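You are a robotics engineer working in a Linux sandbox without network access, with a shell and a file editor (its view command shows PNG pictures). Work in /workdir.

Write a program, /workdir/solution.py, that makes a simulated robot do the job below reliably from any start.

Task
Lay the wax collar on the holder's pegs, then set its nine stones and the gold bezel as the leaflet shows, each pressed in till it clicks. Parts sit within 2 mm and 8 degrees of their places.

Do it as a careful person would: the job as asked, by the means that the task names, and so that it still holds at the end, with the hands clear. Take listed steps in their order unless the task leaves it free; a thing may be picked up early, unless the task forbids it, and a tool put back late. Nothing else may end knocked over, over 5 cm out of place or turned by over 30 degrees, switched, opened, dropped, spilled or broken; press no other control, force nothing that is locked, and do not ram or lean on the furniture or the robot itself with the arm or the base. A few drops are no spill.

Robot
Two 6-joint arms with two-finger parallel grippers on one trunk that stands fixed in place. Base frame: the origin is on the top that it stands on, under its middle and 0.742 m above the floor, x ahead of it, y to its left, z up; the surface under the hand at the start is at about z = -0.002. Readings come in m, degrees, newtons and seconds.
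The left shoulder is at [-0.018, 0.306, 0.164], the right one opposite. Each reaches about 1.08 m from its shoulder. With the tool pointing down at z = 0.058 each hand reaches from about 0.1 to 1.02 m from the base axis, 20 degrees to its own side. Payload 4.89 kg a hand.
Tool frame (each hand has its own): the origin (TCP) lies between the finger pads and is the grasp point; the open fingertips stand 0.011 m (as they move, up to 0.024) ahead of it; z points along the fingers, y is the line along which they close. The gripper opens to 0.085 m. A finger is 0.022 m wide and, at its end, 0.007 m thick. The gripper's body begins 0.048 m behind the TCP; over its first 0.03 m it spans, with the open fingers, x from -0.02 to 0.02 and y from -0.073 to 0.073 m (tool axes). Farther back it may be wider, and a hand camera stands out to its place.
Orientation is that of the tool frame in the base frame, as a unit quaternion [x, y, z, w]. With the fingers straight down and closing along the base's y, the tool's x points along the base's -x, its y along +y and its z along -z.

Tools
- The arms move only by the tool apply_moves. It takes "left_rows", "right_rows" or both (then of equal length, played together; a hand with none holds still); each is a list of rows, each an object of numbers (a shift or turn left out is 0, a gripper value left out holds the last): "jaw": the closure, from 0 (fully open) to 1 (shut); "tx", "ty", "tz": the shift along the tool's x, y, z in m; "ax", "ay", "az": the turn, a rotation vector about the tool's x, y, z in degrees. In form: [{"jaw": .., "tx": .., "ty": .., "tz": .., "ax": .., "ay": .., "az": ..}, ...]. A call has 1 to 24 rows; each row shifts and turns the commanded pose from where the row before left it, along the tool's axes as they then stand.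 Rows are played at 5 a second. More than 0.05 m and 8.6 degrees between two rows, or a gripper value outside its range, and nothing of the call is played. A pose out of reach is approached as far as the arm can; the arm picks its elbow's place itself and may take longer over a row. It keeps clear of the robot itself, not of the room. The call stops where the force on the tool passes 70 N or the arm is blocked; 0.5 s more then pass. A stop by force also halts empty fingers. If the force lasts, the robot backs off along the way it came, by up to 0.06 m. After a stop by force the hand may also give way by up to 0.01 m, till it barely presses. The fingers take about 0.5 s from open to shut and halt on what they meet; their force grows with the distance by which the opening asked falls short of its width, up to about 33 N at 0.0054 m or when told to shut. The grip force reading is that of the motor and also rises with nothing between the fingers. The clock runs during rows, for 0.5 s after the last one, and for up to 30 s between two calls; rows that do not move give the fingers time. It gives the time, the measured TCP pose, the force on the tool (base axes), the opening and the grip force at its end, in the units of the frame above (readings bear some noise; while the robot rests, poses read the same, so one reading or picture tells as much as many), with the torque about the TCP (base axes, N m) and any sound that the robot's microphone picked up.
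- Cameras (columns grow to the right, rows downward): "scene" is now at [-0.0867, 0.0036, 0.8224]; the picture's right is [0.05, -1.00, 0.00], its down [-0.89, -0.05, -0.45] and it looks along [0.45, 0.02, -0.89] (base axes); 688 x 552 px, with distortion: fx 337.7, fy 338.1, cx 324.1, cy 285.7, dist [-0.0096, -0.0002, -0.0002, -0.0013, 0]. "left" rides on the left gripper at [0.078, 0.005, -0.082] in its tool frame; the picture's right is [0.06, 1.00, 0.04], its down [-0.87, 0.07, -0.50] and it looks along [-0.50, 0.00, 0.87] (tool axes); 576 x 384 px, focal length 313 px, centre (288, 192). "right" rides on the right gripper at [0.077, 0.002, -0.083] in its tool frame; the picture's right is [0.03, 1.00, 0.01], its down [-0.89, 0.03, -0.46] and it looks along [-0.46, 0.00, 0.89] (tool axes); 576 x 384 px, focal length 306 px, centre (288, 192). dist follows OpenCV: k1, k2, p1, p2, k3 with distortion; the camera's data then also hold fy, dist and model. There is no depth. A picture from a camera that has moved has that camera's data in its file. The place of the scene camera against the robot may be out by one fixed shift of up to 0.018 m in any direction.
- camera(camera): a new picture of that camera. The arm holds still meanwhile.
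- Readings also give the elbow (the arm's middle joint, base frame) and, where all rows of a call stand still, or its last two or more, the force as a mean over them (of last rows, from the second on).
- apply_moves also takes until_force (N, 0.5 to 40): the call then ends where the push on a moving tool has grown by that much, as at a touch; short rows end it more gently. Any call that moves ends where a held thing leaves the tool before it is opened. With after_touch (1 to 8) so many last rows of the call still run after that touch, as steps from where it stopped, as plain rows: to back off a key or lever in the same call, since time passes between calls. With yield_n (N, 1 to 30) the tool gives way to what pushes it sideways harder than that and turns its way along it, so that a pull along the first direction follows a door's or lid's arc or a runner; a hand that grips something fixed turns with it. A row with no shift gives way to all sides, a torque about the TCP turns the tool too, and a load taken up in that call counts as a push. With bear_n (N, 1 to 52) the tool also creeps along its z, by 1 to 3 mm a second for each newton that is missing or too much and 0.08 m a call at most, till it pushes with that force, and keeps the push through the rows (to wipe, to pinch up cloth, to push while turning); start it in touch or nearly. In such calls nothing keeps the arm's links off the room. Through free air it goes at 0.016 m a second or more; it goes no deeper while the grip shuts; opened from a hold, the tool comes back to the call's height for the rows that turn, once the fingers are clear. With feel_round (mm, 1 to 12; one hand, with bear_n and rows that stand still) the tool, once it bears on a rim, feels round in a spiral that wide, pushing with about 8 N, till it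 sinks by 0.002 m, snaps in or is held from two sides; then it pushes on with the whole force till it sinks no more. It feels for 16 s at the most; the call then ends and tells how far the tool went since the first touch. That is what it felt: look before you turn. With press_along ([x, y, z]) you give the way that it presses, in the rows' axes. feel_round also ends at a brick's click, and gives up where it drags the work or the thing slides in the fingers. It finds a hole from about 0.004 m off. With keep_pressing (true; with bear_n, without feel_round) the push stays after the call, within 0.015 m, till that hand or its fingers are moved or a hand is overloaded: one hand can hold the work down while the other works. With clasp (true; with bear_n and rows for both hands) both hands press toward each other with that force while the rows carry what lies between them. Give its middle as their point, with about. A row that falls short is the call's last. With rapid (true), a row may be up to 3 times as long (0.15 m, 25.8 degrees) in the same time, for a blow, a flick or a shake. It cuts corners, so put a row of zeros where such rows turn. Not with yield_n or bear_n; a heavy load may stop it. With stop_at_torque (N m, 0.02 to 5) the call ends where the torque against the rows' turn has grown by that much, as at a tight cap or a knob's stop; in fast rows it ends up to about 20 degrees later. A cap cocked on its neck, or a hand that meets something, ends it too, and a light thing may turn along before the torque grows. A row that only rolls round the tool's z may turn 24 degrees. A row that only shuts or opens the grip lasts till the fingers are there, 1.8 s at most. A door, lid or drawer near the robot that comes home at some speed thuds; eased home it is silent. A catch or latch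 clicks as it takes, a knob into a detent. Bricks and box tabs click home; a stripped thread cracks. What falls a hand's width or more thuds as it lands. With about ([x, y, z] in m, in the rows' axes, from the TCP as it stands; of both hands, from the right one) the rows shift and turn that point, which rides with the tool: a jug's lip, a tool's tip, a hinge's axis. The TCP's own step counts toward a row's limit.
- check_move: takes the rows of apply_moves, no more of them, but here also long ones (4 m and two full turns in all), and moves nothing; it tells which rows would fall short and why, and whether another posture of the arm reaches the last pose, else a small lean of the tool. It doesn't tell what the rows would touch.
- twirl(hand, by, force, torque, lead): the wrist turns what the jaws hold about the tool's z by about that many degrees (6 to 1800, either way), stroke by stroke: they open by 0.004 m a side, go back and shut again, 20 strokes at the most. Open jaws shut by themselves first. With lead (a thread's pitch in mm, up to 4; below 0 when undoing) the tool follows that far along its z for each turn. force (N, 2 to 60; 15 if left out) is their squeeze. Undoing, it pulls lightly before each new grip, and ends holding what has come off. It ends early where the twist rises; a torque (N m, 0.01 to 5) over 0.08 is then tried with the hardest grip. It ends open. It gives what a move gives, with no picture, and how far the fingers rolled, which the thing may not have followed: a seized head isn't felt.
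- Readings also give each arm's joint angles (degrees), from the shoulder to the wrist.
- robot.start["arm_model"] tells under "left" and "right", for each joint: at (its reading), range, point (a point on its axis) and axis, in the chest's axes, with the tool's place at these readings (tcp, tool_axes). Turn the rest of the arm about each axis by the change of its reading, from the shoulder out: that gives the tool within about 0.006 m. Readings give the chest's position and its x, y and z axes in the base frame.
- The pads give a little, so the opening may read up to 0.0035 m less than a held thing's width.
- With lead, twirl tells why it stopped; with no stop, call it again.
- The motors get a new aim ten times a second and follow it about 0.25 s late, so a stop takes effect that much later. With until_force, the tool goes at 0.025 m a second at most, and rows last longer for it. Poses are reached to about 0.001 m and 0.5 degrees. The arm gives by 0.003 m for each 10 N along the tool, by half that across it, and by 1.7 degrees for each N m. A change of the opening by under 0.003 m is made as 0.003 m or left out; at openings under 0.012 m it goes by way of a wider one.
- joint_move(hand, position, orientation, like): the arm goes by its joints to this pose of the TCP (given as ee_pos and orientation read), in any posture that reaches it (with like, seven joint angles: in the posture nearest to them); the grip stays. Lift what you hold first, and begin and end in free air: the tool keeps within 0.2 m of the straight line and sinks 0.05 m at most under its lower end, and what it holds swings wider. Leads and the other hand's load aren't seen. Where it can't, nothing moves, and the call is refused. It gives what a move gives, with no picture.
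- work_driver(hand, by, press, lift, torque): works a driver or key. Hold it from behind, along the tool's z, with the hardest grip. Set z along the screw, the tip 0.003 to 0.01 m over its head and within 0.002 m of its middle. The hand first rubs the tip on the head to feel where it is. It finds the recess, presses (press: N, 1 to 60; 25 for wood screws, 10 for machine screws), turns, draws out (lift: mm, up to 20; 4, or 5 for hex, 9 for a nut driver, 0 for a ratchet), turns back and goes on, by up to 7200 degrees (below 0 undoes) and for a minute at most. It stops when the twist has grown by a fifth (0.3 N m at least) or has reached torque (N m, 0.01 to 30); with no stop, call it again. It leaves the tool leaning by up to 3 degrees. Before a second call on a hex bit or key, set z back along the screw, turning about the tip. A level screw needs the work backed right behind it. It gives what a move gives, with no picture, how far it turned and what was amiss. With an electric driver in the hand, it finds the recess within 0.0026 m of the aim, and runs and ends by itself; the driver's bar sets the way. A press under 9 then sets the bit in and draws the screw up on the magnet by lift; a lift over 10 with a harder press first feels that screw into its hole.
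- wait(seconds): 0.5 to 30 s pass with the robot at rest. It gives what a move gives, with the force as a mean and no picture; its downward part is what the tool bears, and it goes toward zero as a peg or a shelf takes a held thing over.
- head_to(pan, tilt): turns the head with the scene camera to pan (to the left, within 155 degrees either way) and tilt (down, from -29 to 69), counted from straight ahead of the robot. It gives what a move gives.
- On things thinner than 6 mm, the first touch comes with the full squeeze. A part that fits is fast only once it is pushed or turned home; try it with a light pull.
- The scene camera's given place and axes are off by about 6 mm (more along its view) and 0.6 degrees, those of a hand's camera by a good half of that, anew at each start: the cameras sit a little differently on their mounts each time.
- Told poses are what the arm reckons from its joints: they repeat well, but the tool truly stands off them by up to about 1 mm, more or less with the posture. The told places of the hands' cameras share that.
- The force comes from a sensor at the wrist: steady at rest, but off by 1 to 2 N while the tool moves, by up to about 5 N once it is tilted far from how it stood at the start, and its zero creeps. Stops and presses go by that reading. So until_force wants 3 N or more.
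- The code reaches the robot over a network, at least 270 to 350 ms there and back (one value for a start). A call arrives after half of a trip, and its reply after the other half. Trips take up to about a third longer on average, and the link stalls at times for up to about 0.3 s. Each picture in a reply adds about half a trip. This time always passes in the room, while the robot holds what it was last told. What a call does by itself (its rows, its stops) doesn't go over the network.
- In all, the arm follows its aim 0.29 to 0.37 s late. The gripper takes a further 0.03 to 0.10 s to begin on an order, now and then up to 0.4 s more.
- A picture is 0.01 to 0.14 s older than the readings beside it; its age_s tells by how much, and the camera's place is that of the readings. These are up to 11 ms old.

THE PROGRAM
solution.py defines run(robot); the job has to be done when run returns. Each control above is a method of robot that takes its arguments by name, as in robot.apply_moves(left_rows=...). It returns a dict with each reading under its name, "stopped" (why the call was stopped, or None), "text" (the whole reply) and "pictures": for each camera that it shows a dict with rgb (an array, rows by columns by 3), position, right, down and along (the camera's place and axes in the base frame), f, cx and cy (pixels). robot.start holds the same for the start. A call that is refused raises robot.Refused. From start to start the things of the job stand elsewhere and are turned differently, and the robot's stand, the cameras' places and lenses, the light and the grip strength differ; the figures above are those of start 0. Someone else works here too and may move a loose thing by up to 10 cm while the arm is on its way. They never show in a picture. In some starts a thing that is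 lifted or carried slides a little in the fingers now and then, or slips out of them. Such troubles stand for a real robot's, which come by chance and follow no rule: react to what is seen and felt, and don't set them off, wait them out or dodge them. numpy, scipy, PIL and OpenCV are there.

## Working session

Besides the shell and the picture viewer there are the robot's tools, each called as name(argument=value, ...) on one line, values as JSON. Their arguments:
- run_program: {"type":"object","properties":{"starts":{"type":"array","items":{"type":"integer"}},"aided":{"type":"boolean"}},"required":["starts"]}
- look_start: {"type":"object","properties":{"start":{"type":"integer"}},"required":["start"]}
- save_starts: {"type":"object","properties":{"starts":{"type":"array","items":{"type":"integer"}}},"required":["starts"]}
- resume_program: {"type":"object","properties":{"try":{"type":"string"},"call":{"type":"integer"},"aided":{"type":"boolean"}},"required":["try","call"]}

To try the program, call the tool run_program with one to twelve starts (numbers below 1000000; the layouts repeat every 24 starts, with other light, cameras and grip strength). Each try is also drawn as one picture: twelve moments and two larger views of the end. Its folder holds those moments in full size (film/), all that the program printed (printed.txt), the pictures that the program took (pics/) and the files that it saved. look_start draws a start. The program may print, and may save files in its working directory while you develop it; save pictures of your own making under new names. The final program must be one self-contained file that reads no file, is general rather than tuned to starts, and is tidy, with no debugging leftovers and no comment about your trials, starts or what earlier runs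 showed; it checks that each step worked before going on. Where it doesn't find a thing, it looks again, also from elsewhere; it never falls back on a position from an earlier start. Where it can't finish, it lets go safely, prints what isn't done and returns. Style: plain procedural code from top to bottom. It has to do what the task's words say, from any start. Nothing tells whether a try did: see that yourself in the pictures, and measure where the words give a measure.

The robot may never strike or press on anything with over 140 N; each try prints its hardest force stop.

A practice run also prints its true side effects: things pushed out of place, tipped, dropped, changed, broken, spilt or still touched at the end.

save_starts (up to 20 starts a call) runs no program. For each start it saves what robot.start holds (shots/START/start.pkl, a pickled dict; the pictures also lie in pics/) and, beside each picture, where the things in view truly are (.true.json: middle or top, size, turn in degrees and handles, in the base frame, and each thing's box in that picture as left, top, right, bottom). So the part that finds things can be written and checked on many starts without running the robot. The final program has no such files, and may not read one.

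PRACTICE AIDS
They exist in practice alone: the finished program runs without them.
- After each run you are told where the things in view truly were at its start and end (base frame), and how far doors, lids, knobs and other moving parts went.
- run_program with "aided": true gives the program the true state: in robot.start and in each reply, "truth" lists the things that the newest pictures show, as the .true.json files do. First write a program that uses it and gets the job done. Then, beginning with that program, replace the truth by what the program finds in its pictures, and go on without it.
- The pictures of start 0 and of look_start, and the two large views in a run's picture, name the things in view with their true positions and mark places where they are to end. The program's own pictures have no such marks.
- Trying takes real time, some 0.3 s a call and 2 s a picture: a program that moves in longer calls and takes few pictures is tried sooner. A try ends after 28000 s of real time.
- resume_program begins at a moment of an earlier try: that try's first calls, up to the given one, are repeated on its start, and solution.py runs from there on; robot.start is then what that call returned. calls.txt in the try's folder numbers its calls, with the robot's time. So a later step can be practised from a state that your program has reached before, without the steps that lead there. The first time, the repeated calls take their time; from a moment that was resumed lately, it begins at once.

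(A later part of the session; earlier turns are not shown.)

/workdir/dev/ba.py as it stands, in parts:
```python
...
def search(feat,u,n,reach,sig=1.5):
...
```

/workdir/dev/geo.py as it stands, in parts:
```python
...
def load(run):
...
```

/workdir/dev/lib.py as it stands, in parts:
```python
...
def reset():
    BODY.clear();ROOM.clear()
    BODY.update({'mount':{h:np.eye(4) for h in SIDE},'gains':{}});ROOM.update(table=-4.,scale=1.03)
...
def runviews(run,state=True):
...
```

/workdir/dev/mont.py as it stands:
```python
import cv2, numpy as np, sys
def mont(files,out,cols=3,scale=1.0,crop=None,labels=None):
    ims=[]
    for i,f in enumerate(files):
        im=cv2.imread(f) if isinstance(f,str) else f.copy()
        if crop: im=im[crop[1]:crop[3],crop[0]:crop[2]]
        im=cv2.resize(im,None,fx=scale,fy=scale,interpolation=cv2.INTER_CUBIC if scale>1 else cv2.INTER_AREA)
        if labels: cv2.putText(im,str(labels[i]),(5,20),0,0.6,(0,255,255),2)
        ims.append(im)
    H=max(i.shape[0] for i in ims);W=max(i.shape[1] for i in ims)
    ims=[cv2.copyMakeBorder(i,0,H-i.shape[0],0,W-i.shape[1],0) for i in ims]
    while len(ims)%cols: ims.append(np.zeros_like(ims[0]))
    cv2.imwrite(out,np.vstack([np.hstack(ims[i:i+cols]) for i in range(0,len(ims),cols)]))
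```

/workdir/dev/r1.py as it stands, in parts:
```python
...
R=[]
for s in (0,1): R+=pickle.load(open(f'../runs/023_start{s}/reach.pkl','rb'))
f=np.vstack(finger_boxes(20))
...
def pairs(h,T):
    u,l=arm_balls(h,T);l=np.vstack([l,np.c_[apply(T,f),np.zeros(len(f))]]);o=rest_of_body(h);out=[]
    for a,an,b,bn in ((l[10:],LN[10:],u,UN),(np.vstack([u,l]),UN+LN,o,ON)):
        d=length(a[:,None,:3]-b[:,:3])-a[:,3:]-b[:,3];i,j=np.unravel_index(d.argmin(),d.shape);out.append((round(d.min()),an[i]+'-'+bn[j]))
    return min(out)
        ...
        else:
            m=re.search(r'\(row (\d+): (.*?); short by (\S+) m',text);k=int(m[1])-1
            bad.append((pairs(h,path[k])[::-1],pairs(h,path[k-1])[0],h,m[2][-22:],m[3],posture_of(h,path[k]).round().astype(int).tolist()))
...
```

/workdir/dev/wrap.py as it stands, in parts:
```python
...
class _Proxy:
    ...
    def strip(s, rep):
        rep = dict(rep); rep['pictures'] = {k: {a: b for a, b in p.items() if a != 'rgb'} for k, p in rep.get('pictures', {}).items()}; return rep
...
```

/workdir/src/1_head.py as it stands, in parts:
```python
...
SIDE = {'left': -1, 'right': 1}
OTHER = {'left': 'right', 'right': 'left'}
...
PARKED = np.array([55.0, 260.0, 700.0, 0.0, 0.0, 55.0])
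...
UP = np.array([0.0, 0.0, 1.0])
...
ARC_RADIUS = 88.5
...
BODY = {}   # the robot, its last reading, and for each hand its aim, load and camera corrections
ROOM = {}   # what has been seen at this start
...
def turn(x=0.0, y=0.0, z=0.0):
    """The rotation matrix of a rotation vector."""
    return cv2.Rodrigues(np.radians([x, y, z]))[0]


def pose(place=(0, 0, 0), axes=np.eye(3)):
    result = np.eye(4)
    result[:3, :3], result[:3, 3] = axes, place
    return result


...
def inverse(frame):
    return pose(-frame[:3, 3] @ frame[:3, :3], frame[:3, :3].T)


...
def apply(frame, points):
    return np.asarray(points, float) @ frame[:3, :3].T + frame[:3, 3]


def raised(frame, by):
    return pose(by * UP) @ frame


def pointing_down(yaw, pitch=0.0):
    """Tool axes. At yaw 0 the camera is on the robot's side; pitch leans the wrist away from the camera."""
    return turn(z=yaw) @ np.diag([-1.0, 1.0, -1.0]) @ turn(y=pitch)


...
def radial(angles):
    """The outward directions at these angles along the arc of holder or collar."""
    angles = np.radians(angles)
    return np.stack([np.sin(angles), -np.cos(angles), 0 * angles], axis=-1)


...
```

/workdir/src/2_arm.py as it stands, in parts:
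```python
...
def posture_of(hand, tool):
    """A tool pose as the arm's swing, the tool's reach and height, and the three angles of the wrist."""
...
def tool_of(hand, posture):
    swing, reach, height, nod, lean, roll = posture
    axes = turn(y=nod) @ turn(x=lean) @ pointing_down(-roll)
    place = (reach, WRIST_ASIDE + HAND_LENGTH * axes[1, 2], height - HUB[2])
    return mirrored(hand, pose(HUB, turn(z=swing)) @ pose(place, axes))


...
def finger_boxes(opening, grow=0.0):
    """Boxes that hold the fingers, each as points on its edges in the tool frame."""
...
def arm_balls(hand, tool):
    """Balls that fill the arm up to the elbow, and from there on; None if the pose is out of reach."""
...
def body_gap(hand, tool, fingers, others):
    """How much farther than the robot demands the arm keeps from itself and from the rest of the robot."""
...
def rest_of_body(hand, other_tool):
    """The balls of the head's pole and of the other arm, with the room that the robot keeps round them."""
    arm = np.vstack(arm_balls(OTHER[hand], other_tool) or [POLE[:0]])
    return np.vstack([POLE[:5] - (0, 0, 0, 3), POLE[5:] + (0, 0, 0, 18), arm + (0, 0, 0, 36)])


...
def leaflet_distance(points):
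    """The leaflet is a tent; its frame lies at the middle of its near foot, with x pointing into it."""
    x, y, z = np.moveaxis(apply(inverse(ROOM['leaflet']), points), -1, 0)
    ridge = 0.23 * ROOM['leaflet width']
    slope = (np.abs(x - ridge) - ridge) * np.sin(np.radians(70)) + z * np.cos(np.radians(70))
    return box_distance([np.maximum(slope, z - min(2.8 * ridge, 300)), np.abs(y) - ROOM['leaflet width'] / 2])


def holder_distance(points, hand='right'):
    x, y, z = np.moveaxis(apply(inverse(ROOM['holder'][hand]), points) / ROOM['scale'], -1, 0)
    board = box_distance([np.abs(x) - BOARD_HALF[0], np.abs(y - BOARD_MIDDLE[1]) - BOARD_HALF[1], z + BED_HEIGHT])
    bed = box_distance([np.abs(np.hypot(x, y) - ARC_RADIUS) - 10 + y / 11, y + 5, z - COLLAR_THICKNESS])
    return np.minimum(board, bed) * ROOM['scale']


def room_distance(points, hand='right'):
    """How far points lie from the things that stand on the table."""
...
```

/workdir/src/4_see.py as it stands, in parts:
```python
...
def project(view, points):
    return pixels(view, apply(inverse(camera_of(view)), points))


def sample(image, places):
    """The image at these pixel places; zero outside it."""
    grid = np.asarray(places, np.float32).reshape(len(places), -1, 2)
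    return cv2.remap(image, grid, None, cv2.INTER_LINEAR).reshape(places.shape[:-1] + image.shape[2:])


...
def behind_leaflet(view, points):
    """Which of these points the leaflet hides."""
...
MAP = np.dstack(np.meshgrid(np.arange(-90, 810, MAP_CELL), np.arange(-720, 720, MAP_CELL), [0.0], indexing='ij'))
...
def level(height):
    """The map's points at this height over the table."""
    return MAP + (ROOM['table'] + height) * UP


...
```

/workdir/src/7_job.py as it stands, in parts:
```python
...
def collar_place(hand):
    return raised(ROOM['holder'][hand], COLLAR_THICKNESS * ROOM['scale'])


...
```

run_program(starts=[0,1,2,9,15,20], aided=true)

```text
start 0: the program ran to its end; ended at 910 s after 443 calls; force stops 0; side effects: none; picture: runs/024_start0/film.png
truly, at the start (base frame, m): wax collar model middle [0.194, 0.22, 0.015], turned -87.0 degrees; large oval stone middle [0.338, -0.301, 0.01], turned 32.0 degrees; square stone middle [0.198, -0.231, 0.003], turned -154.0 degrees; square stone middle [0.449, -0.284, 0.003], turned -54.0 degrees; small oval stone middle [0.209, -0.11, 0.003], turned 107.0 degrees; small oval stone middle [0.128, -0.207, 0.003], turned -35.0 degrees; round stone middle [0.421, -0.243, 0.003], turned -153.0 degrees; small round stone middle [0.429, -0.12, 0.003], turned -3.0 degrees; beaded bezel middle [0.564, -0.302, 0.002], turned 96.0 degrees; leaflet middle [0.527, 0.138, 0.13], turned -97.0 degrees; shellac jar middle [0.619, -0.39, 0.049], turned -99.0 degrees; stone sorting board middle [0.318, -0.275, 0.001], turned -84.0 degrees
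truly, at the end (base frame, m): wax collar model middle [0.303, 0.011, 0.029], turned -89.0 degrees; large oval stone middle [0.271, 0.011, 0.036], turned 91.0 degrees; square stone middle [0.276, 0.041, 0.035], turned -89.0 degrees; square stone middle [0.277, -0.019, 0.035], turned 1.0 degrees; small oval stone middle [0.29, -0.042, 0.035], turned 92.0 degrees; small oval stone middle [0.288, 0.064, 0.035], turned -89.0 degrees; round stone middle [0.305, 0.082, 0.035], turned 95.0 degrees; round stone middle [0.308, -0.059, 0.035], turned -69.0 degrees; small round stone middle [0.328, -0.07, 0.035], turned 68.0 degrees; small round stone middle [0.325, 0.094, 0.035], turned 102.0 degrees; beaded bezel middle [0.271, 0.011, 0.034], turned 91.0 degrees
The collar is laid and all parts clicked in.
calls 444 pictures 74 snaps 10 clock 910.4 cpu 43

start 1: the program ran to its end; ended at 1030 s after 486 calls; force stops 0; side effects: none; picture: runs/024_start1/film.png
truly, at the start (base frame, m): wax collar model middle [0.23, 0.419, 0.015], turned -44.0 degrees; large oval stone middle [0.338, -0.035, 0.003], turned 125.0 degrees; square stone middle [0.362, -0.231, 0.008], turned 180.0 degrees; small oval stone middle [0.429, -0.288, 0.003], turned 123.0 degrees; round stone middle [0.32, -0.124, 0.008], turned -19.0 degrees; round stone middle [0.419, -0.016, 0.003], turned -154.0 degrees; small round stone middle [0.403, -0.119, 0.003], turned 135.0 degrees; beaded bezel middle [0.403, -0.355, 0.001], turned -123.0 degrees; leaflet middle [0.571, 0.193, 0.141], turned -85.0 degrees; shellac jar middle [0.674, -0.338, 0.049], turned -64.0 degrees; stone sorting board middle [0.301, -0.171, 0.0], turned -91.0 degrees
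truly, at the end (base frame, m): wax collar model middle [0.275, 0.105, 0.029], turned -86.0 degrees; large oval stone middle [0.244, 0.103, 0.035], turned 94.0 degrees; square stone middle [0.247, 0.134, 0.035], turned -176.0 degrees; square stone middle [0.251, 0.073, 0.035], turned 4.0 degrees; small oval stone middle [0.265, 0.051, 0.035], turned 96.0 degrees; small oval stone middle [0.258, 0.157, 0.035], turned -87.0 degrees; round stone middle [0.284, 0.035, 0.035], turned -155.0 degrees; round stone middle [0.274, 0.176, 0.035], turned -68.0 degrees; small round stone middle [0.293, 0.189, 0.035], turned 176.0 degrees; beaded bezel middle [0.244, 0.103, 0.033], turned -85.0 degrees
The collar is laid and all parts clicked in.
calls 487 pictures 82 snaps 10 clock 1029.9 cpu 45

start 2: the program ran to its end; ended at 316 s after 137 calls; force stops 0; side effects: none; picture: runs/024_start2/film.png
truly, at the start (base frame, m): wax collar model middle [0.255, 0.443, 0.016], turned -120.0 degrees; large oval stone middle [0.443, 0.055, 0.005], turned 143.0 degrees; square stone middle [0.16, 0.199, 0.004], turned 8.0 degrees; square stone middle [0.1, -0.252, 0.004], turned -35.0 degrees; small oval stone middle [0.173, -0.007, 0.004], turned 6.0 degrees; small oval stone middle [0.173, -0.139, 0.004], turned 109.0 degrees; round stone middle [0.332, -0.011, 0.004], turned 166.0 degrees; round stone middle [0.267, -0.254, 0.004], turned 88.0 degrees; small round stone middle [0.416, -0.161, 0.004], turned -95.0 degrees; small round stone middle [0.317, -0.061, 0.01], turned 40.0 degrees; beaded bezel middle [0.109, 0.048, 0.003], turned 120.0 degrees; leaflet middle [0.584, 0.214, 0.135], turned -88.0 degrees; stone paper carton middle [0.598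, 0.648, 0.034], turned -128.0 degrees; model rest middle [0.246, 0.443, 0.006], turned -102.0 degrees; shellac jar middle [0.622, -0.339, 0.047], turned -152.0 degrees; stone sorting board middle [0.312, -0.139, 0.002], turned -97.0 degrees
truly, at the end (base frame, m): wax collar model middle [0.255, 0.443, 0.016], turned -120.0 degrees; large oval stone middle [0.443, 0.055, 0.005], turned 143.0 degrees; square stone middle [0.16, 0.199, 0.004], turned 8.0 degrees; square stone middle [0.1, -0.252, 0.004], turned -35.0 degrees; small oval stone middle [0.173, -0.007, 0.004], turned 6.0 degrees; small oval stone middle [0.173, -0.139, 0.004], turned 109.0 degrees; round stone middle [0.332, -0.011, 0.004], turned 166.0 degrees; round stone middle [0.267, -0.254, 0.004], turned 88.0 degrees; small round stone middle [0.416, -0.161, 0.004], turned -95.0 degrees; small round stone middle [0.317, -0.061, 0.01], turned 40.0 degrees; beaded bezel middle [0.109, 0.048, 0.003], turned 120.0 degrees
Stopped: the collar does not sit on the pegs
Not done: wax collar, large oval stone, gold bezel, square stone, square stone, small oval stone, small oval stone, round stone, round stone, small round stone, small round stone
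calls 138 pictures 40 snaps 0 clock 316.3 cpu 42

start 9: the program ran to its end; ended at 957 s after 458 calls; force stops 0; side effects: none; picture: runs/024_start9/film.png
truly, at the start (base frame, m): wax collar model middle [0.348, -0.254, 0.011], turned 97.0 degrees; large oval stone middle [0.222, -0.33, 0.0], turned -177.0 degrees; square stone middle [0.352, -0.42, 0.0], turned -139.0 degrees; square stone middle [0.232, -0.131, 0.0], turned 145.0 degrees; small oval stone middle [0.383, 0.148, 0.0], turned 70.0 degrees; round stone middle [0.229, 0.066, 0.0], turned 167.0 degrees; round stone middle [0.168, -0.273, 0.0], turned 132.0 degrees; small round stone middle [0.19, 0.314, 0.006], turned 7.0 degrees; small round stone middle [0.416, 0.065, 0.0], turned -10.0 degrees; beaded bezel middle [0.461, -0.439, -0.002], turned 167.0 degrees; leaflet middle [0.584, -0.118, 0.136], turned -85.0 degrees; shellac jar middle [0.676, -0.494, 0.046], turned -107.0 degrees; model rest middle [0.347, -0.254, 0.001], turned 101.0 degrees
truly, at the end (base frame, m): wax collar model middle [0.324, -0.001, 0.026], turned -91.0 degrees; large oval stone middle [0.292, 0.0, 0.033], turned -90.0 degrees; square stone middle [0.297, 0.031, 0.032], turned 179.0 degrees; square stone middle [0.297, -0.031, 0.032], turned 179.0 degrees; small oval stone middle [0.31, 0.054, 0.032], turned 90.0 degrees; small oval stone middle [0.309, -0.055, 0.032], turned 89.0 degrees; round stone middle [0.329, 0.072, 0.032], turned -157.0 degrees; round stone middle [0.327, -0.073, 0.032], turned 141.0 degrees; small round stone middle [0.347, -0.085, 0.032], turned -61.0 degrees; small round stone middle [0.349, 0.083, 0.032], turned 11.0 degrees; beaded bezel middle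 [0.292, 0.0, 0.031], turned -90.0 degrees
The collar is laid and all parts clicked in.
calls 459 pictures 79 snaps 10 clock 956.5 cpu 43

start 15: the program ran to its end; ended at 335 s after 159 calls; force stops 0; side effects: none; picture: runs/024_start15/film.png
truly, at the start (base frame, m): square stone middle [0.359, -0.372, 0.011], turned 35.0 degrees; square stone middle [0.458, -0.241, 0.005], turned 126.0 degrees; small oval stone middle [0.335, -0.235, 0.006], turned -74.0 degrees; small oval stone middle [0.464, -0.3, 0.011], turned -100.0 degrees; round stone middle [0.339, -0.536, 0.005], turned 36.0 degrees; round stone middle [0.403, -0.366, 0.011], turned 113.0 degrees; small round stone middle [0.331, -0.376, 0.011], turned -180.0 degrees; small round stone middle [0.281, -0.258, 0.005], turned -106.0 degrees; beaded bezel middle [0.48, -0.505, 0.004], turned 87.0 degrees; leaflet middle [0.508, 0.056, 0.127], turned -81.0 degrees; shellac jar middle [0.682, -0.52, 0.053], turned -139.0 degrees; talc jar middle [0.694, -0.792, 0.053], turned -60.0 degrees; stone sorting board middle [0.401, -0.367, 0.003], turned -92.0 degrees; rubber pad middle [0.445, -0.916, 0.016], turned -92.0 degrees
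truly, at the end (base frame, m): wax collar model middle [0.188, 0.187, 0.017], turned -119.0 degrees; large oval stone middle [0.111, -0.168, 0.006], turned 82.0 degrees; square stone middle [0.359, -0.372, 0.011], turned 35.0 degrees; square stone middle [0.458, -0.241, 0.005], turned 126.0 degrees; small oval stone middle [0.335, -0.235, 0.006], turned -74.0 degrees; small oval stone middle [0.464, -0.3, 0.011], turned -100.0 degrees; round stone middle [0.339, -0.536, 0.005], turned 36.0 degrees; round stone middle [0.403, -0.366, 0.011], turned 113.0 degrees; small round stone middle [0.331, -0.376, 0.011], turned -180.0 degrees; small round stone middle [0.281, -0.258, 0.005], turned -106.0 degrees; beaded bezel middle [0.48, -0.505, 0.004], turned 87.0 degrees
Stopped: the collar does not sit on the pegs
Not done: wax collar, large oval stone, gold bezel, square stone, square stone, small oval stone, small oval stone, round stone, round stone, small round stone, small round stone
calls 160 pictures 40 snaps 0 clock 335.3 cpu 43

start 20: the program ran to its end; ended at 811 s after 396 calls; force stops 0; side effects: none; picture: runs/024_start20/film.png
truly, at the start (base frame, m): large oval stone middle [0.41, -0.068, -0.004], turned -88.0 degrees; square stone middle [0.196, -0.059, -0.004], turned 24.0 degrees; square stone middle [0.332, -0.33, 0.002], turned 37.0 degrees; small oval stone middle [0.425, 0.122, -0.004], turned 64.0 degrees; small oval stone middle [0.192, -0.367, -0.004], turned -153.0 degrees; round stone middle [0.369, -0.305, 0.002], turned -55.0 degrees; round stone middle [0.336, -0.132, -0.004], turned 175.0 degrees; beaded bezel middle [0.432, 0.041, -0.006], turned 134.0 degrees; leaflet middle [0.581, 0.058, 0.116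], turned -92.0 degrees; shellac jar middle [0.667, -0.424, 0.037], turned -142.0 degrees; stone sorting board middle [0.303, -0.283, -0.007], turned -84.0 degrees; stone paper carton middle [0.551, 0.568, 0.026], turned -69.0 degrees
truly, at the end (base frame, m): wax collar model middle [0.293, 0.027, 0.023], turned -87.0 degrees; large oval stone middle [0.26, 0.026, 0.03], turned -88.0 degrees; square stone middle [0.267, -0.006, 0.029], turned 3.0 degrees; square stone middle [0.264, 0.058, 0.029], turned -177.0 degrees; small oval stone middle [0.276, 0.083, 0.029], turned 93.0 degrees; small oval stone middle [0.281, -0.03, 0.029], turned -87.0 degrees; round stone middle [0.3, -0.047, 0.029], turned 2.0 degrees; round stone middle [0.293, 0.102, 0.029], turned -116.0 degrees; small round stone middle [0.314, 0.115, 0.029], turned 126.0 degrees; small round stone middle [0.322, -0.058, 0.029], turned -44.0 degrees; beaded bezel middle [0.26, 0.026, 0.028], turned 93.0 degrees
The collar is laid and all parts clicked in.
calls 397 pictures 66 snaps 10 clock 810.7 cpu 39
```

```bash
cd /workdir/dev; cat > dig.py <<'E'
"""one line per attempt"""
import re,sys,glob
def go(d):
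    out=[];cur=''
    for l in open(d+'/trace.txt'):
        m=re.match(r' *(\d+) +(\w+)\((.*?)\)(?: -> (.*?))?(?: \| (.*))?$',l.rstrip())
        if not m: continue
        n,f,a,r,st=m.groups();r=r or '';st=st or ''
        if ') -> ' in l: a=l[l.index('(')+1:l.index(') -> ')];r=l[l.index(') -> ')+5:].split(' | ')[0].strip()
        snd=''.join(' *'+s.upper() for s in ('snap','pop','thud','crack','click') if ' '+s in st)
        mt=re.search(r'match:(\S+?)\}',r)
        if f in('set_part','lay_collar','measure_holder','check_seats'): out.append(cur);cur='%s %s'%(n,a.replace(' stone','')[:16] if f=='set_part' else f[:8]+' '+a[:1])
        elif f=='sweep': cur+=' SWEEP'
        elif f=='check_sighting': cur+=' [%s'%(r[1].upper() if r!='None' else '-')
        elif f=='fit_part': cur+=' f'+mt[1][1:]+('' if ' t0.0' in r else '/T'+re.search(r' t(\d+)',r)[1])
        elif f=='fit_outline': cur+=' '+mt[1][1:]+(' s'+re.search(r'scale:(\S+)',r)[1]+' '+r[7:r.index(' t0')] if 'holder' in a else '')
        elif f=='take_part': cur+=' take'+(r.split(' y')[0]+'>'+('t'+r.split(' t')[1][:-3] if float(r.split(' t')[1][:-1])>2 else '') if r!='None' else '-FAIL')
        elif f=='lower_until_touch': cur+=' h'+'%.1f'%float(r or 99)
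        elif f=='grip_as_seen':
            d_=float(r[1:].split()[0])-float(a[a.index('<')+1:].split()[0]) if r.startswith('<') else 99
            if abs(d_)>.1: cur+=' SLID%.1f'%d_
        elif f=='push': cur+=' p'+a.split()[1]
        elif f=='feel_for_seat': cur+=' FEEL'
        elif f in('press_home','put_down','carry_collar','grip_lightly','locate_collar'): cur+=' '+{'press_home':'top','put_down':'PUTDOWN','carry_collar':'carry'+a[0],'grip_lightly':'light','locate_collar':'loc'+a[0]}[f]+('-FAIL' if r in('False','None') else '')
        elif f=='put_in_seat': cur+=' seat'+('-FAIL' if r=='False' else '')
        elif f=='travel' and r=='False': cur+=' X' if not cur.endswith('X') else 'X'
        if 'limit' in st or 'blocked' in st: cur+=' !STOP%s'%n
        if 'left the' in st or 'leaves' in st or 'slip' in st: cur+=' !LOST%s'%n
        cur+=snd
    print('==',d);print('\n'.join(x for x in out+[cur] if x.strip()!='SWEEP' and (ALL or re.search('FAIL|FEEL|PUT|SLID|POP|X|!|SWEEP|\[-|/T|THUD|CRACK|top',x))))
ALL='-a' in sys.argv
for a in sys.argv[1:]:
    for d in sorted(glob.glob('/workdir/runs/'+a),key=lambda d:int(d.split('start')[-1])): go(d)
E
python dig.py -a 024_start0 024_start1 024_start9 024_start20; python dig.py -a 024_start2 024_start15 | cut -c1-200
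```

```text
== /workdir/runs/024_start0
33 measure_ l .92 s1.00 359.5 12.5 26.0 y-89.3
52 measure_ r .93 s1.00 359.6 12.6 26.0 y-89.2
75 lay_coll < locr .93 .93 carryr .90 h0.1 light .94 h-0.6 locr .84 .84
108 large oval 0.00 [R f.90 take<-0.6 -0.0 28.1> .83 h-5.4 seat .94 h1.6 p24 *SNAP top h0.1 p34 p52
138 gold bezel 0.00 [R f.87 take<0.1 -0.0 26.7> .95 h-5.2 seat .39 h1.6 p24 *SNAP top h0.7 p34 p52
169 square 20.20 [R f.94 take<-0.2 0.0 28.0> .98 h-4.4 seat .77 h1.9 p24 *SNAP top h0.3 p34 p52
200 square -20.20 [L f.97 take<-0.1 -0.0 28.4> .89 h-4.2 seat .82 h1.8 p24 *SNAP
225 small oval 37.45 [L f.95 take<-0.3 -0.0 28.8> .91 h-4.2 seat .80 h1.7 p24 *SNAP top X h-0.0 p34 p52
257 small oval -37.4 [L f.94 take<0.3 0.0 28.5> .86 h-4.2 seat .77 h1.9 p24 *SNAP
281 round 53.70 [L f.94 take<-1.5 0.0 27.6>t12 .81 h-1.5 PUTDOWN h0.1 [L f.94 take<0.2 -0.0 28.7> .97 h-3.6 seat .68 h1.8 p24 *SNAP top h-0.0 p34 p52
337 round -53.70 [L f.92 take<0.0 0.0 28.2> .76 h-4.0 seat .61 h1.8 p24 *SNAP
361 small round 68.8 [L f.94 take<-0.1 -0.0 27.9> .93 h-4.3 seat .99 h1.8 p24 *SNAP top h-0.1 p34 p52
393 small round -68. [R f.94 take<-0.4 0.0 28.6> .96 h-4.0 seat-FAIL X !LOST411 [- [R f.96 take<-0.0 -0.0 28.4> .94 h-4.3 seat .96 h3.5 FEEL *SNAP
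== /workdir/runs/024_start1
33 measure_ l .90 s1.01 332.4 108.6 25.4 y-85.8
52 measure_ r .89 s1.00 332.2 108.7 25.3 y-85.9
75 lay_coll < locr .88 .88 carryr .88 h0.4 light .86 h-0.3 locr .85 .85
106 large oval 0.00 [R f.94 take<0.3 -0.0 28.0> .87 h-4.3 seat .67 h1.9 p24 *SNAP top h0.1 p34 p52
137 gold bezel 0.00 [R f.80 take<-0.2 0.0 27.2> .87 h-5.5 seat .79 h1.9 p24 *SNAP top-FAIL h1.1 p34 p52
169 square 20.20 [R f.94 take<-0.4 0.0 28.3> .90 h-4.1 seat .80 h1.9 p24 *SNAP top h0.1 p34 p52
200 square -20.20 [R f.84 take<0.2 0.0 28.3> .81 h-4.6 seat .71 h1.6 p24 *SNAP
224 small oval 37.45 [R f.89 take<-0.3 0.0 28.5> .91 h-4.4 seat-FAIL X !LOST240 [- [R f.91 take<-0.2 0.0 27.8> .87 h-3.4 seat SLID1.2 .91 h4.1 FEEL *SNAP top h-0.0 p34 p52
279 small oval -37.4 [R f.92 take-FAIL .06 [- [L f.92 take<0.1 0.0 28.0> .85 h-3.8 seat .96 h2.5 FEEL *SNAP
322 round 53.70 [L f.94 take<-0.3 -0.0 28.6> .90 h-4.8 seat .57 h3.6 FEEL *SNAP top h0.1 p34 p52
354 round -53.70 [L f.89 take<-0.2 -0.0 28.8> .84 h-4.0 seat .69 h2.0 p24 *SNAP
377 small round 68.8 [L f.97/T5 take<-6.6 0.0 16.9>t5 .91 h0.5 PUTDOWN h-0.3 [L f.92/T87 take<-10.7 0.0 20.4>t87 .92 h-2.0 PUTDOWN h0.0 [L f.90 take<0.5 0.0 28.3> .88 h-3.7 seat .95 h2.6 FEEL *SNAP top h0.4 p34 p52
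462 small round -68. [L f.82 take<0.0 0.0 28.4> .86 h-4.1 seat .94 h2.1 p24 *SNAP
== /workdir/runs/024_start9
33 measure_ l .92 s1.02 381.9 -1.7 23.1 y-90.6
52 measure_ r .92 s1.03 382.6 -2.2 22.8 y-90.7
75 lay_coll < locr .85 .85 carryr .91 h-1.0 light .93 h0.3 locr .84 .84
109 large oval 0.00 [L f.91 take<-0.1 0.0 28.2> .74 h-3.2 seat .93 h1.8 p24 *SNAP top h-0.3 p34 p52
143 gold bezel 0.00 [R f.86 take<-0.1 0.0 26.6> .86 h-6.3 seat .61 h1.8 p24 p34 top h2.3 p34 p52 *SNAP top-FAIL h1.1 p34 p52
185 square 20.20 [R f.90 take<-0.2 -0.0 28.7> .88 h-4.7 seat .71 h1.6 p24 *SNAP top h0.2 p34 p52
216 square -20.20 [R f.95 take<-0.1 -0.0 28.5> .97 h-4.8 seat .82 h2.1 p24 *SNAP
240 small oval 37.45 [L f.89 take<-0.3 0.0 28.4> .73 h-3.6 seat SLID1.1 .74 h1.5 p24 *SNAP top X h-0.4 p34 p52
273 small oval -37.4 [L f.86 take<-0.2 0.0 28.4> .91 h-3.8 seat .70 h1.4 p24 *SNAP
297 round 53.70 [L f.88 take<0.2 0.0 28.5> .80 h-3.5 seat .70 h1.7 p24 *SNAP top h-0.4 p34 p52
329 round -53.70 [L f.90 take<-0.0 0.0 28.3> .65 h-3.6 seat .71 h1.2 p24 *SNAP
353 small round 68.8 [R f.96 take<0.0 0.0 28.7> .96 h-4.7 seat SLID-1.1 .76 h1.4 p24 *SNAP top h0.3 p34 p52
388 small round -68. [R f.96/T2 take-FAIL [R f.95/T1 take-FAIL [R f.94/T2 take-FAIL [R f.94/T2 take-FAIL [R f.92/T3 take-FAIL .65 h2.3 [R f.94/T4 take-FAIL [R f.85 take<-0.2 -0.0 28.9> .86 h-4.4 seat .97 h1.8 p24 *SNAP
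== /workdir/runs/024_start20
33 measure_ l .92 s1.06 353.3 29.7 19.8 y-87.4
52 measure_ r .92 s1.06 353.4 30.0 19.2 y-87.3
75 lay_coll < locr .85 .85 carryr .86 h-1.8 light .90 h0.6 locr .85 .85
109 large oval 0.00 [R f.94 take<-0.2 0.0 28.3> .88 h-4.4 seat .82 h2.0 p24 *SNAP top h0.2 p34 p52
140 gold bezel 0.00 [R f.79 take<-0.1 0.0 26.8> .91 h-6.3 seat .52 h1.1 *SNAP top-FAIL h1.1 p34 p52
169 square 20.20 [R f.97 take<0.3 -0.0 28.7> .86 h-4.7 seat .84 h2.1 p24 *SNAP top h0.3 p34 p52
200 square -20.20 [R f.90 take<-0.1 0.0 28.0> .83 h-4.5 seat .74 h1.9 p24 *SNAP
224 small oval 37.45 [L f.98 take<0.2 -0.0 28.1> .94 h-4.3 seat .85 h1.7 p24 *SNAP top h-0.2 p34 p52
257 small oval -37.4 [L f.93 take<-0.3 0.0 28.2> .97 h-4.2 seat .74 h1.3 p24 *SNAP
280 round 53.70 [L f.93 take<0.1 0.0 28.9> .90 h-5.2 seat .79 h3.1 FEEL *SNAP top h-0.4 p34 p52
311 round -53.70 [L f.89 take<-0.2 0.0 28.3> .84 h-4.1 seat .81 h1.1 p24 *SNAP
334 small round 68.8 [R f.95 take<0.2 0.0 28.3> .90 h-4.2 seat .91 h3.7 FEEL *SNAP top h0.3 p34 p52
367 small round -68. [L f.90 take<0.1 0.0 28.6> .94 h-3.8 seat .86 h1.2 p24 *SNAP
== /workdir/runs/024_start2
33 measure_ l .93 s1.03 341.3 133.9 27.7 y-89.5
52 measure_ r .89 s1.03 340.8 133.6 27.8 y-89.4
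75 lay_coll < locr .87 .86 locr .86 .86 locr .87 .87 locr .85 .85 locr .86 .86 locr .86 .86 locr .86 .86 locr .85 .85 locr .87 .87 locr .87 .87
== /workdir/runs/024_start15
33 measure_ l .90 s1.03 381.8 -80.8 28.5 y-85.7
52 measure_ r .92 s1.03 382.2 -79.9 27.8 y-85.6
77 lay_coll < locl .88 .88 locl .88 .88 locl .89 .89 locl .88 .88 locl .89 .89 locl .89 .89 locl .89 .89 locl .88 .88 locl .89 .89 locl .89 .89/workdir/dev/dig.py:30: SyntaxWarning: invalid escape sequence '\['
  print('==',d);print('\n'.join(x for x in out+[cur] if x.strip()!='SWEEP' and (ALL or re.search('FAIL|FEEL|PUT|SLID|POP|X|!|SWEEP|\[-|/T|THUD|CRACK|top',x))))
/workdir/dev/dig.py:30: SyntaxWarning: invalid escape sequence '\['
  print('==',d);print('\n'.join(x for x in out+[cur] if x.strip()!='SWEEP' and (ALL or re.search('FAIL|FEEL|PUT|SLID|POP|X|!|SWEEP|\[-|/T|THUD|CRACK|top',x))))
```

```bash
cd /workdir/dev; sed -i "s/re.search('FAIL/re.search(r'FAIL/" dig.py; cat >> lib.py <<'E'
def state(run):
    reset();r,b=pickle.load(open(glob.glob(f'/workdir/runs/{run}')[0]+'/state.pkl','rb'));ROOM.update(r);BODY.update(b)
def why(h,T,op=0):
    f=np.vstack(finger_boxes(op));UN=['base']*5+['shoulder']*4+['upper']*11+['elbow']*4;LN=['fore']*10+['w1']*5+['w2']*4+['w3']*3+['hand']*3+['cam']*2+['finger']*len(f)
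    if arm_balls(h,T) is None: return 'unreachable',posture_of(h,T).round().tolist()
    b=np.vstack([*arm_balls(h,T),np.c_[apply(T,f),np.zeros(len(f))]]);out=['body %.0f'%body_gap(h,T,f,rest_of_body(h,tool_of(OTHER[h],PARKED)))]
    for n,d in (('wall',ROOM['wall']-b[:,1]),('leaf',leaflet_distance(b[:,:3])),('holder',holder_distance(b[:,:3],h)),('all',room_distance(b[:,:3],h))):
        d=d-b[:,3];out.append('%s %.0f %s'%(n,d.min(),(UN+LN)[d.argmin()]))
    return ', '.join(out),posture_of(h,T).round().astype(int).tolist()
E
grep -h "locate_collar" ../runs/024_start{2,15}/trace.txt | sed -n '1p;11p'; cat > c1.py <<'E'
from lib import *
import re
for s in (2,15):
    state(f'024_start{s}');l=[l for l in open(f'../runs/024_start{s}/trace.txt') if 'locate_collar' in l][0]
    m=re.search(r'-> <(\S+) (\S+) (\S+) y(\S+)',l);C=pose([float(m[k]) for k in (1,2,3)],turn(z=float(m[4])));print(s,ROOM['wall'],ROOM['leaflet'][:3,3],ROOM['leaflet width'])
    for h in SIDE:
      for yaw in (0,180):
        grip = inverse(pose(ARC_RADIUS * ROOM['scale'] * radial(0) + 19 * UP, pointing_down(yaw)))
        for P in (C,collar_place(h)): print(h,yaw,*why(h,P@inverse(grip),46))
E
python c1.py; python - <<'E'
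import json,glob
for s in range(40):
    T={t['name']+str(t['centre']):t for f in glob.glob(f'/workdir/shots/{s}/pics/*.true.json') for t in (lambda j:j if isinstance(j,list) else j.get('things',[]))(json.load(open(f)))}
    print(s,len(T),[(t['name'],t['tilt']) for t in T.values() if t.get('tilt',0)>3],end='; ')
E
```

```text
  75  locate_collar(right <299.1 419.7 12.0 y-120.0 t0.0>) -> <305.7 413.9 16.3 y-119.6 t0.9>
  77  locate_collar(left <236.5 160.3 12.0 y-117.0 t0.0>) -> <239.4 159.0 16.8 y-118.7 t1.1>
2 585.0 [486.  211.5  -4. ] 443.0
left 0 unreachable [-65.0, 106.0, 35.0, 0.0, -0.0, 176.0]
left 0 body 85, wall 105 base, leaf 189 finger, holder 2 finger, all 2 finger [34, 317, 51, 0, 0, -56]
left 180 unreachable [-65.0, 106.0, 35.0, 0.0, -0.0, -4.0]
left 180 body 85, wall 105 base, leaf 189 finger, holder 2 finger, all 2 finger [34, 317, 51, 0, 0, 124]
right 0 body -10, wall 29 cam, leaf 206 finger, holder 170 finger, all 80 base [71, 884, 35, 0, 0, -170]
right 0 body 122, wall 344 cam, leaf 190 finger, holder 2 finger, all 2 finger [58, 569, 51, 0, 0, 147]
right 180 body -10, wall 75 finger, leaf 206 finger, holder 157 cam, all 80 base [71, 884, 35, 0, 0, 10]
right 180 body 122, wall 410 hand, leaf 190 finger, holder 2 finger, all 2 finger [58, 569, 51, 0, 0, -33]
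15 530.0 [418.6   40.08  -4.  ] 415.0
left 0 body -6, wall -21 fore, leaf 181 finger, holder 146 finger, all 99 base [31, 198, 36, 0, 0, -87]
left 0 body 140, wall 50 base, leaf 104 finger, holder 2 finger, all 2 finger [52, 541, 51, 0, 0, -34]
left 180 body -6, wall -21 fore, leaf 181 finger, holder 146 finger, all 99 base [31, 198, 36, 0, 0, 93]
left 180 body 140, wall 50 base, leaf 104 finger, holder 2 finger, all 2 finger [52, 541, 51, 0, 0, 146]
right 0 unreachable [69.0, 616.0, 36.0, 0.0, -0.0, -173.0]
right 0 body 130, wall 509 cam, leaf 103 finger, holder 2 finger, all -17 shoulder [36, 383, 51, 0, 0, 122]
right 180 body 78, wall 277 finger, leaf 181 finger, holder 146 finger, all -21 shoulder [69, 616, 36, 0, 0, 7]
right 180 body 130, wall 575 hand, leaf 103 finger, holder 2 finger, all -17 shoulder [36, 383, 51, 0, 0, -58]
0 12 []; 1 11 []; 2 16 []; 3 14 []; 4 13 []; 5 0 []; 6 15 []; 7 15 []; 8 14 []; 9 13 []; 10 16 []; 11 15 [('round stone', 38)]; 12 14 []; 13 14 []; 14 16 []; 15 14 [('small oval stone', 90)]; 16 11 []; 17 14 []; 18 12 []; 19 15 []; 20 12 []; 21 15 []; 22 14 []; 23 15 []; 24 13 []; 25 15 []; 26 16 []; 27 14 []; 28 15 []; 29 0 []; 30 14 []; 31 14 []; 32 0 []; 33 0 []; 34 0 []; 35 0 []; 36 0 []; 37 0 []; 38 0 []; 39 0 []; 
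```

save_starts(starts=[32,33,34,35,36,37,38,39,40,41,42,43,44,45,46,47,49,50,51,52])

```text
shots/32: start.pkl, pics/000_scene.true.json, pics/000_right.true.json, pics/000_left.true.json
shots/33: start.pkl, pics/000_scene.true.json, pics/000_right.true.json, pics/000_left.true.json
shots/34: start.pkl, pics/000_scene.true.json, pics/000_right.true.json, pics/000_left.true.json
shots/35: start.pkl, pics/000_scene.true.json, pics/000_right.true.json, pics/000_left.true.json
shots/36: start.pkl, pics/000_scene.true.json, pics/000_right.true.json, pics/000_left.true.json
shots/37: start.pkl, pics/000_scene.true.json, pics/000_right.true.json, pics/000_left.true.json
shots/38: start.pkl, pics/000_scene.true.json, pics/000_right.true.json, pics/000_left.true.json
shots/39: start.pkl, pics/000_scene.true.json, pics/000_right.true.json, pics/000_left.true.json
shots/40: start.pkl, pics/000_scene.true.json, pics/000_right.true.json, pics/000_left.true.json
shots/41: start.pkl, pics/000_scene.true.json, pics/000_right.true.json, pics/000_left.true.json
shots/42: start.pkl, pics/000_scene.true.json, pics/000_right.true.json, pics/000_left.true.json
shots/43: start.pkl, pics/000_scene.true.json, pics/000_right.true.json, pics/000_left.true.json
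shots/44: start.pkl, pics/000_scene.true.json, pics/000_right.true.json, pics/000_left.true.json
shots/45: start.pkl, pics/000_scene.true.json, pics/000_right.true.json, pics/000_left.true.json
shots/46: start.pkl, pics/000_scene.true.json, pics/000_right.true.json, pics/000_left.true.json
shots/47: start.pkl, pics/000_scene.true.json, pics/000_right.true.json, pics/000_left.true.json
shots/49: start.pkl, pics/000_scene.true.json, pics/000_right.true.json, pics/000_left.true.json
shots/50: start.pkl, pics/000_scene.true.json, pics/000_right.true.json, pics/000_left.true.json
shots/51: start.pkl, pics/000_scene.true.json, pics/000_right.true.json, pics/000_left.true.json
shots/52: start.pkl, pics/000_scene.true.json, pics/000_right.true.json, pics/000_left.true.json
```

```bash
cd /workdir/dev; cat > tilts.py <<'E'
import json,glob,os
def things(s): return list({t['name']+str(t['centre']):t for f in glob.glob(f'/workdir/shots/{s}/pics/*.true.json') for t in (lambda j:j if isinstance(j,list) else j.get('things',[]))(json.load(open(f)))}.values())
S=sorted(map(int,os.listdir('/workdir/shots')))
if __name__=='__main__':
  for k in range(24):
    print(k,end=': ')
    for s in S:
        if s%24==k:
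            T=things(s);print(s,[(t['name'][:11],t['tilt']) for t in T if t.get('tilt',0)>3] or '',*[(round(t['centre'][0]*1e3),round(t['centre'][1]*1e3),round(t['yaw'])) for t in T if 'collar' in t['name']],end='; ')
    print()
E
python tilts.py; cat > c2.py <<'E'
from lib import *
ims=[]
for r in sys.argv[1:]:
    V=runviews(r)[:8];P=level(0);tot=0;cnt=0
    for v in V:
        p=project(v,P);ok=(sample(v['free'],p)>.99)&~behind_leaflet(v,P);tot=tot+sample(v['smooth'],p)*BODY['gains'][v['hand']]*ok[...,None];cnt=cnt+ok
    im=np.clip(tot/np.maximum(cnt,1)[...,None]*1.5,0,255)[...,::-1].astype(np.uint8).copy()
    im[np.abs(ROOM['clutter'])<3]=(0,0,255);im[:,np.abs(MAP[0,:,1]-ROOM['wall'])<2]=(0,255,255);ims.append(im[::-1,::-1])
mont(ims,'../view/a.png',2)
E
python c2.py 024_start2 024_start15
```

```text
0: 0  (194, 220, -87); 24  (194, 220, -87); 
1: 1  (230, 419, -44); 25  (230, 419, -44); 49  (230, 419, -44); 
2: 2  (255, 443, -120); 26  (255, 443, -120); 50  (255, 443, -120); 
3: 3  (321, 326, 110); 27  (321, 326, 110); 51  (321, 327, 110); 
4: 4  (315, 317, -46); 28  (315, 317, -46); 52  (315, 317, -46); 
5: 5 ; 29 ; 
6: 6  (296, 353, -140); 30  (296, 353, -140); 
7: 7  (284, 330, -65); 31  (284, 330, -65); 
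8: 8  (227, 285, -106); 32  (227, 285, -106); 
9: 9  (348, -254, 97); 33  (348, -254, 97); 
10: 10  (238, 400, -102); 34  (238, 400, -102); 
11: 11 [('round stone', 38)] (150, 210, -96); 35 [('round stone', 38)] (150, 210, -96); 
12: 12  (334, 238, 85); 36  (334, 238, 85); 
13: 13  (214, 294, -84); 37  (214, 294, -84); 
14: 14  (269, 409, -109); 38  (269, 409, -109); 
15: 15 [('small oval ', 90)]; 39 [('small oval ', 90)] (188, 187, -119); 
16: 16  (219, 304, -171); 40 ; 
17: 17  (242, 344, 117); 41  (242, 344, 117); 
18: 18  (321, 337, -93); 42  (321, 337, -93); 
19: 19  (233, 314, -88); 43  (233, 314, -88); 
20: 20 ; 44 [('wax collar ', 6)] (229, 268, 106); 
21: 21  (360, 377, -142); 45  (360, 377, -142); 
22: 22  (282, 279, -86); 46  (282, 279, -86); 
23: 23  (299, 372, -85); 47  (299, 372, -85); 
```

View /workdir/view/a.png

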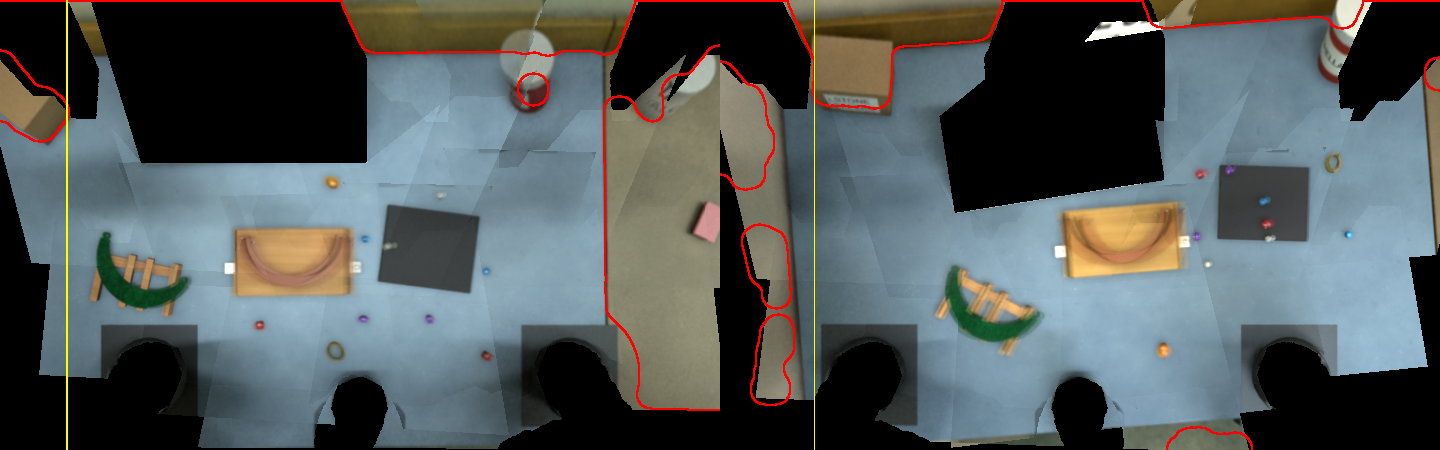

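```bash
cd /workdir/dev; cat > c3.py <<'E'
from lib import *
from tilts import things
from r1 import pairs
import re
reset()
for s in (1,2,10,14,11,15,16,17,20):
    t=[t for t in things(s)+things(s+24) if 'collar' in t['name']][0]
    C=pose(np.array(t['centre'])*1e3,turn(z=t['yaw']))@pose((0,58,0));f=np.vstack(finger_boxes(46))
    for h in SIDE:
        o=rest_of_body(h,tool_of(OTHER[h],PARKED))
        print(s,h[0],[(a,round(max(-99,*(min(body_gap(h,raised(C@pose(91*radial(a)+19*UP,pointing_down(a+y)),l),f,o) for l in (0,60)) for y in (0,180)))),round(posture_of(h,C@pose(91*radial(a)+19*UP,pointing_down(a)))[0],1)) for a in (-32,-16,0,16,24,32)].__repr__().replace('np.float64',''))
R=[]
for s in (0,1): R+=pickle.load(open(f'../runs/023_start{s}/reach.pkl','rb'))
out=[]
for h,path,g,text,_ in R:
    m=re.search(r'\(row (\d+): (.*?); short by (\S+) m',text);k=int(m[1])-1 if m else len(path)
    for j,T in enumerate(path[:k+1]):
        d,n=pairs(h,T)
        if n=='elbow-pole' and d<21 and (j==k or j==len(path)-1 or j==k-1): out.append((round(posture_of(h,T)[1]),round(float(posture_of(h,T)[0]),1),round(T[2,3]),d,h[0],'ok' if j<k else 'BAD'+m[3][3:]))
print(sorted(out))
E
python c3.py
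```

```text
1 l [(-32, -99, (-98.7)), (-16, -99, (-87.9)), (0, -99, (-54.4)), (16, -99, (-37.8)), (24, -99, (-32.5)), (32, -99, (-28.6))]
1 r [(-32, -41, (73.0)), (-16, -30, (71.9)), (0, 2, (70.5)), (16, 14, (68.7)), (24, 19, (67.8)), (32, 24, (66.9))]
2 l [(-32, -99, (-58.6)), (-16, -99, (-62.5)), (0, -99, (-64.9)), (16, -99, (-64.0)), (24, -99, (-61.3)), (32, -99, (-56.7))]
2 r [(-32, -99, (69.3)), (-16, -99, (70.2)), (0, -10, (70.7)), (16, -9, (70.8)), (24, -11, (70.6)), (32, -10, (70.4))]
10 l [(-32, -99, (-61.6)), (-16, -99, (-63.9)), (0, -99, (-61.2)), (16, -99, (-49.1)), (24, -99, (-40.9)), (32, -99, (-32.8))]
10 r [(-32, -7, (70.3)), (-16, -8, (70.8)), (0, -19, (70.8)), (16, -18, (70.3)), (24, -9, (69.9)), (32, 7, (69.4))]
14 l [(-32, -99, (-50.7)), (-16, -99, (-51.4)), (0, -99, (-48.8)), (16, -99, (-41.8)), (24, -99, (-36.8)), (32, -99, (-31.3))]
14 r [(-32, 6, (68.3)), (-16, 4, (68.9)), (0, 5, (69.1)), (16, 10, (68.8)), (24, 10, (68.4)), (32, 18, (68.0))]
11 l [(-32, -99, (15.5)), (-16, -99, (26.8)), (0, -99, (35.8)), (16, -6, (41.8)), (24, 4, (43.8)), (32, 14, (45.1))]
11 r [(-32, 8, (72.3)), (-16, 21, (72.8)), (0, 46, (72.7)), (16, 65, (71.9)), (24, 59, (71.2)), (32, 56, (70.4))]
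15 l [(-32, -15, (17.1)), (-16, -14, (23.8)), (0, -6, (31.3)), (16, 9, (38.0)), (24, 17, (40.8)), (32, 26, (43.1))]
15 r [(-32, 60, (66.9)), (-16, 60, (68.1)), (0, 69, (68.7)), (16, 82, (68.7)), (24, 74, (68.4)), (32, 68, (68.0))]
16 l [(-32, -20, (-13.3)), (-16, -99, (-17.9)), (0, -99, (-21.5)), (16, -99, (-22.8)), (24, -99, (-21.8)), (32, -99, (-18.8))]
16 r [(-32, 42, (64.9)), (-16, 33, (66.8)), (0, 25, (68.5)), (16, -5, (70.0)), (24, -14, (70.7)), (32, -14, (71.2))]
17 l [(-32, -2, (-6.3)), (-16, -11, (-13.5)), (0, -99, (-21.4)), (16, -99, (-30.3)), (24, -99, (-35.2)), (32, -99, (-40.7))]
17 r [(-32, 53, (63.0)), (-16, 45, (64.0)), (0, 35, (65.3)), (16, 24, (66.8)), (24, 17, (67.6)), (32, 11, (68.5))]
20 l [(-32, 17, (15.1)), (-16, 6, (9.0)), (0, -10, (2.5)), (16, -99, (-4.4)), (24, -99, (-8.0)), (32, -99, (-11.9))]
20 r [(-32, 76, (61.4)), (-16, 68, (62.1)), (0, 58, (63.3)), (16, 46, (64.8)), (24, 41, (65.7)), (32, 35, (66.6))]Traceback (most recent call last):
  File "/workdir/dev/c3.py", line 18, in <module>
    d,n=pairs(h,T)
        ~~~~~^^^^^
  File "/workdir/dev/r1.py", line 9, in pairs
    u,l=arm_balls(h,T);l=np.vstack([l,np.c_[apply(T,f),np.zeros(len(f))]]);o=rest_of_body(h);out=[]
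                                                                             ~~~~~~~~~~~~^^^
TypeError: rest_of_body() missing 1 required positional argument: 'other_tool'
```

```bash
cd /workdir/dev; sed -i 's/o=rest_of_body(h);/o=np.vstack([POLE,*arm_balls(OTHER[h],tool_of(OTHER[h],PARKED))]);/' r1.py; python c3.py | tail -1 | tr -d "'"; python - <<'E'
from lib import *
from tilts import things
from r1 import pairs
for s in (1,2,10,14):
    t=[t for t in things(s) if 'collar' in t['name']][0]
    C=pose(np.array(t['centre'])*1e3,turn(z=t['yaw']))@pose((0,58,0))
    for p in (-15,0,15):
      print(s,p,[(pairs('right',T),posture_of('right',T)[:2].round(1).tolist()) for y in (0,180) for T in [C@pose(91*radial(0)+19*UP,pointing_down(y,p))] if arm_balls('right',T)])
E
```

```text
[(700, 72.4, 22, 20, l, ok), (735, 75.5, 66, 9, r, BAD23), (735, 75.5, 88, 13, r, ok), (766, 70.5, 88, 12, r, BAD11), (766, 70.5, 110, 12, r, ok), (771, 70.1, 22, 19, l, ok), (794, 71.0, 22, 20, l, BAD23), (801, 72.0, 22, 13, l, ok), (823, 72.2, 132, 16, r, ok), (826, 74.0, 132, 5, r, BAD25), (828, 72.5, 22, 13, r, ok), (836, 71.1, 22, 11, l, BAD22), (836, 71.1, 44, 12, l, ok), (837, 70.3, 22, 16, r, ok), (848, 73.9, 132, -1, r, BAD07), (851, 71.8, 110, 7, r, BAD15), (851, 71.8, 132, 7, r, ok), (853, 71.4, 88, 9, l, BAD08), (853, 71.4, 110, 9, l, ok), (855, 72.0, 132, 5, r, BAD05), (866, 70.1, 132, 14, r, BAD06), (868, 69.3, 22, 20, l, ok), (869, 73.3, 132, -7, r, BAD24), (871, 74.4, 132, -16, r, BAD56), (872, 70.9, 132, 8, r, BAD09), (877, 72.8, 132, -4, l, BAD29), (878, 72.3, 132, -1, r, BAD25), (883, 70.6, 132, 10, l, BAD07), (891, 70.6, 132, 14, r, ok), (936, 72.8, 132, -9, r, BAD45)]
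1 -15 [((-12, 'elbow-pole'), [74.3, 824.7]), ((47, 'elbow-pole'), [66.3, 805.7])]
1 0 [((9, 'cam-o_base'), [70.5, 817.5]), ((20, 'elbow-pole'), [70.5, 817.5])]
1 15 [((24, 'cam-o_base'), [66.3, 805.7]), ((-12, 'elbow-pole'), [74.3, 824.7])]
2 -15 [((8, 'elbow-pole'), [71.5, 886.8])]
2 0 [((8, 'elbow-pole'), [70.7, 885.0]), ((8, 'elbow-pole'), [70.7, 885.0])]
2 15 [((8, 'elbow-pole'), [71.5, 886.8])]
10 -15 [((21, 'finger-o_base'), [70.2, 827.4])]
10 0 [((14, 'elbow-pole'), [70.8, 828.8])]
10 15 [((2, 'elbow-pole'), [71.3, 830.0])]
14 -15 [((31, 'elbow-pole'), [68.9, 847.5])]
14 0 [((23, 'elbow-pole'), [69.1, 847.8])]
14 15 []
```

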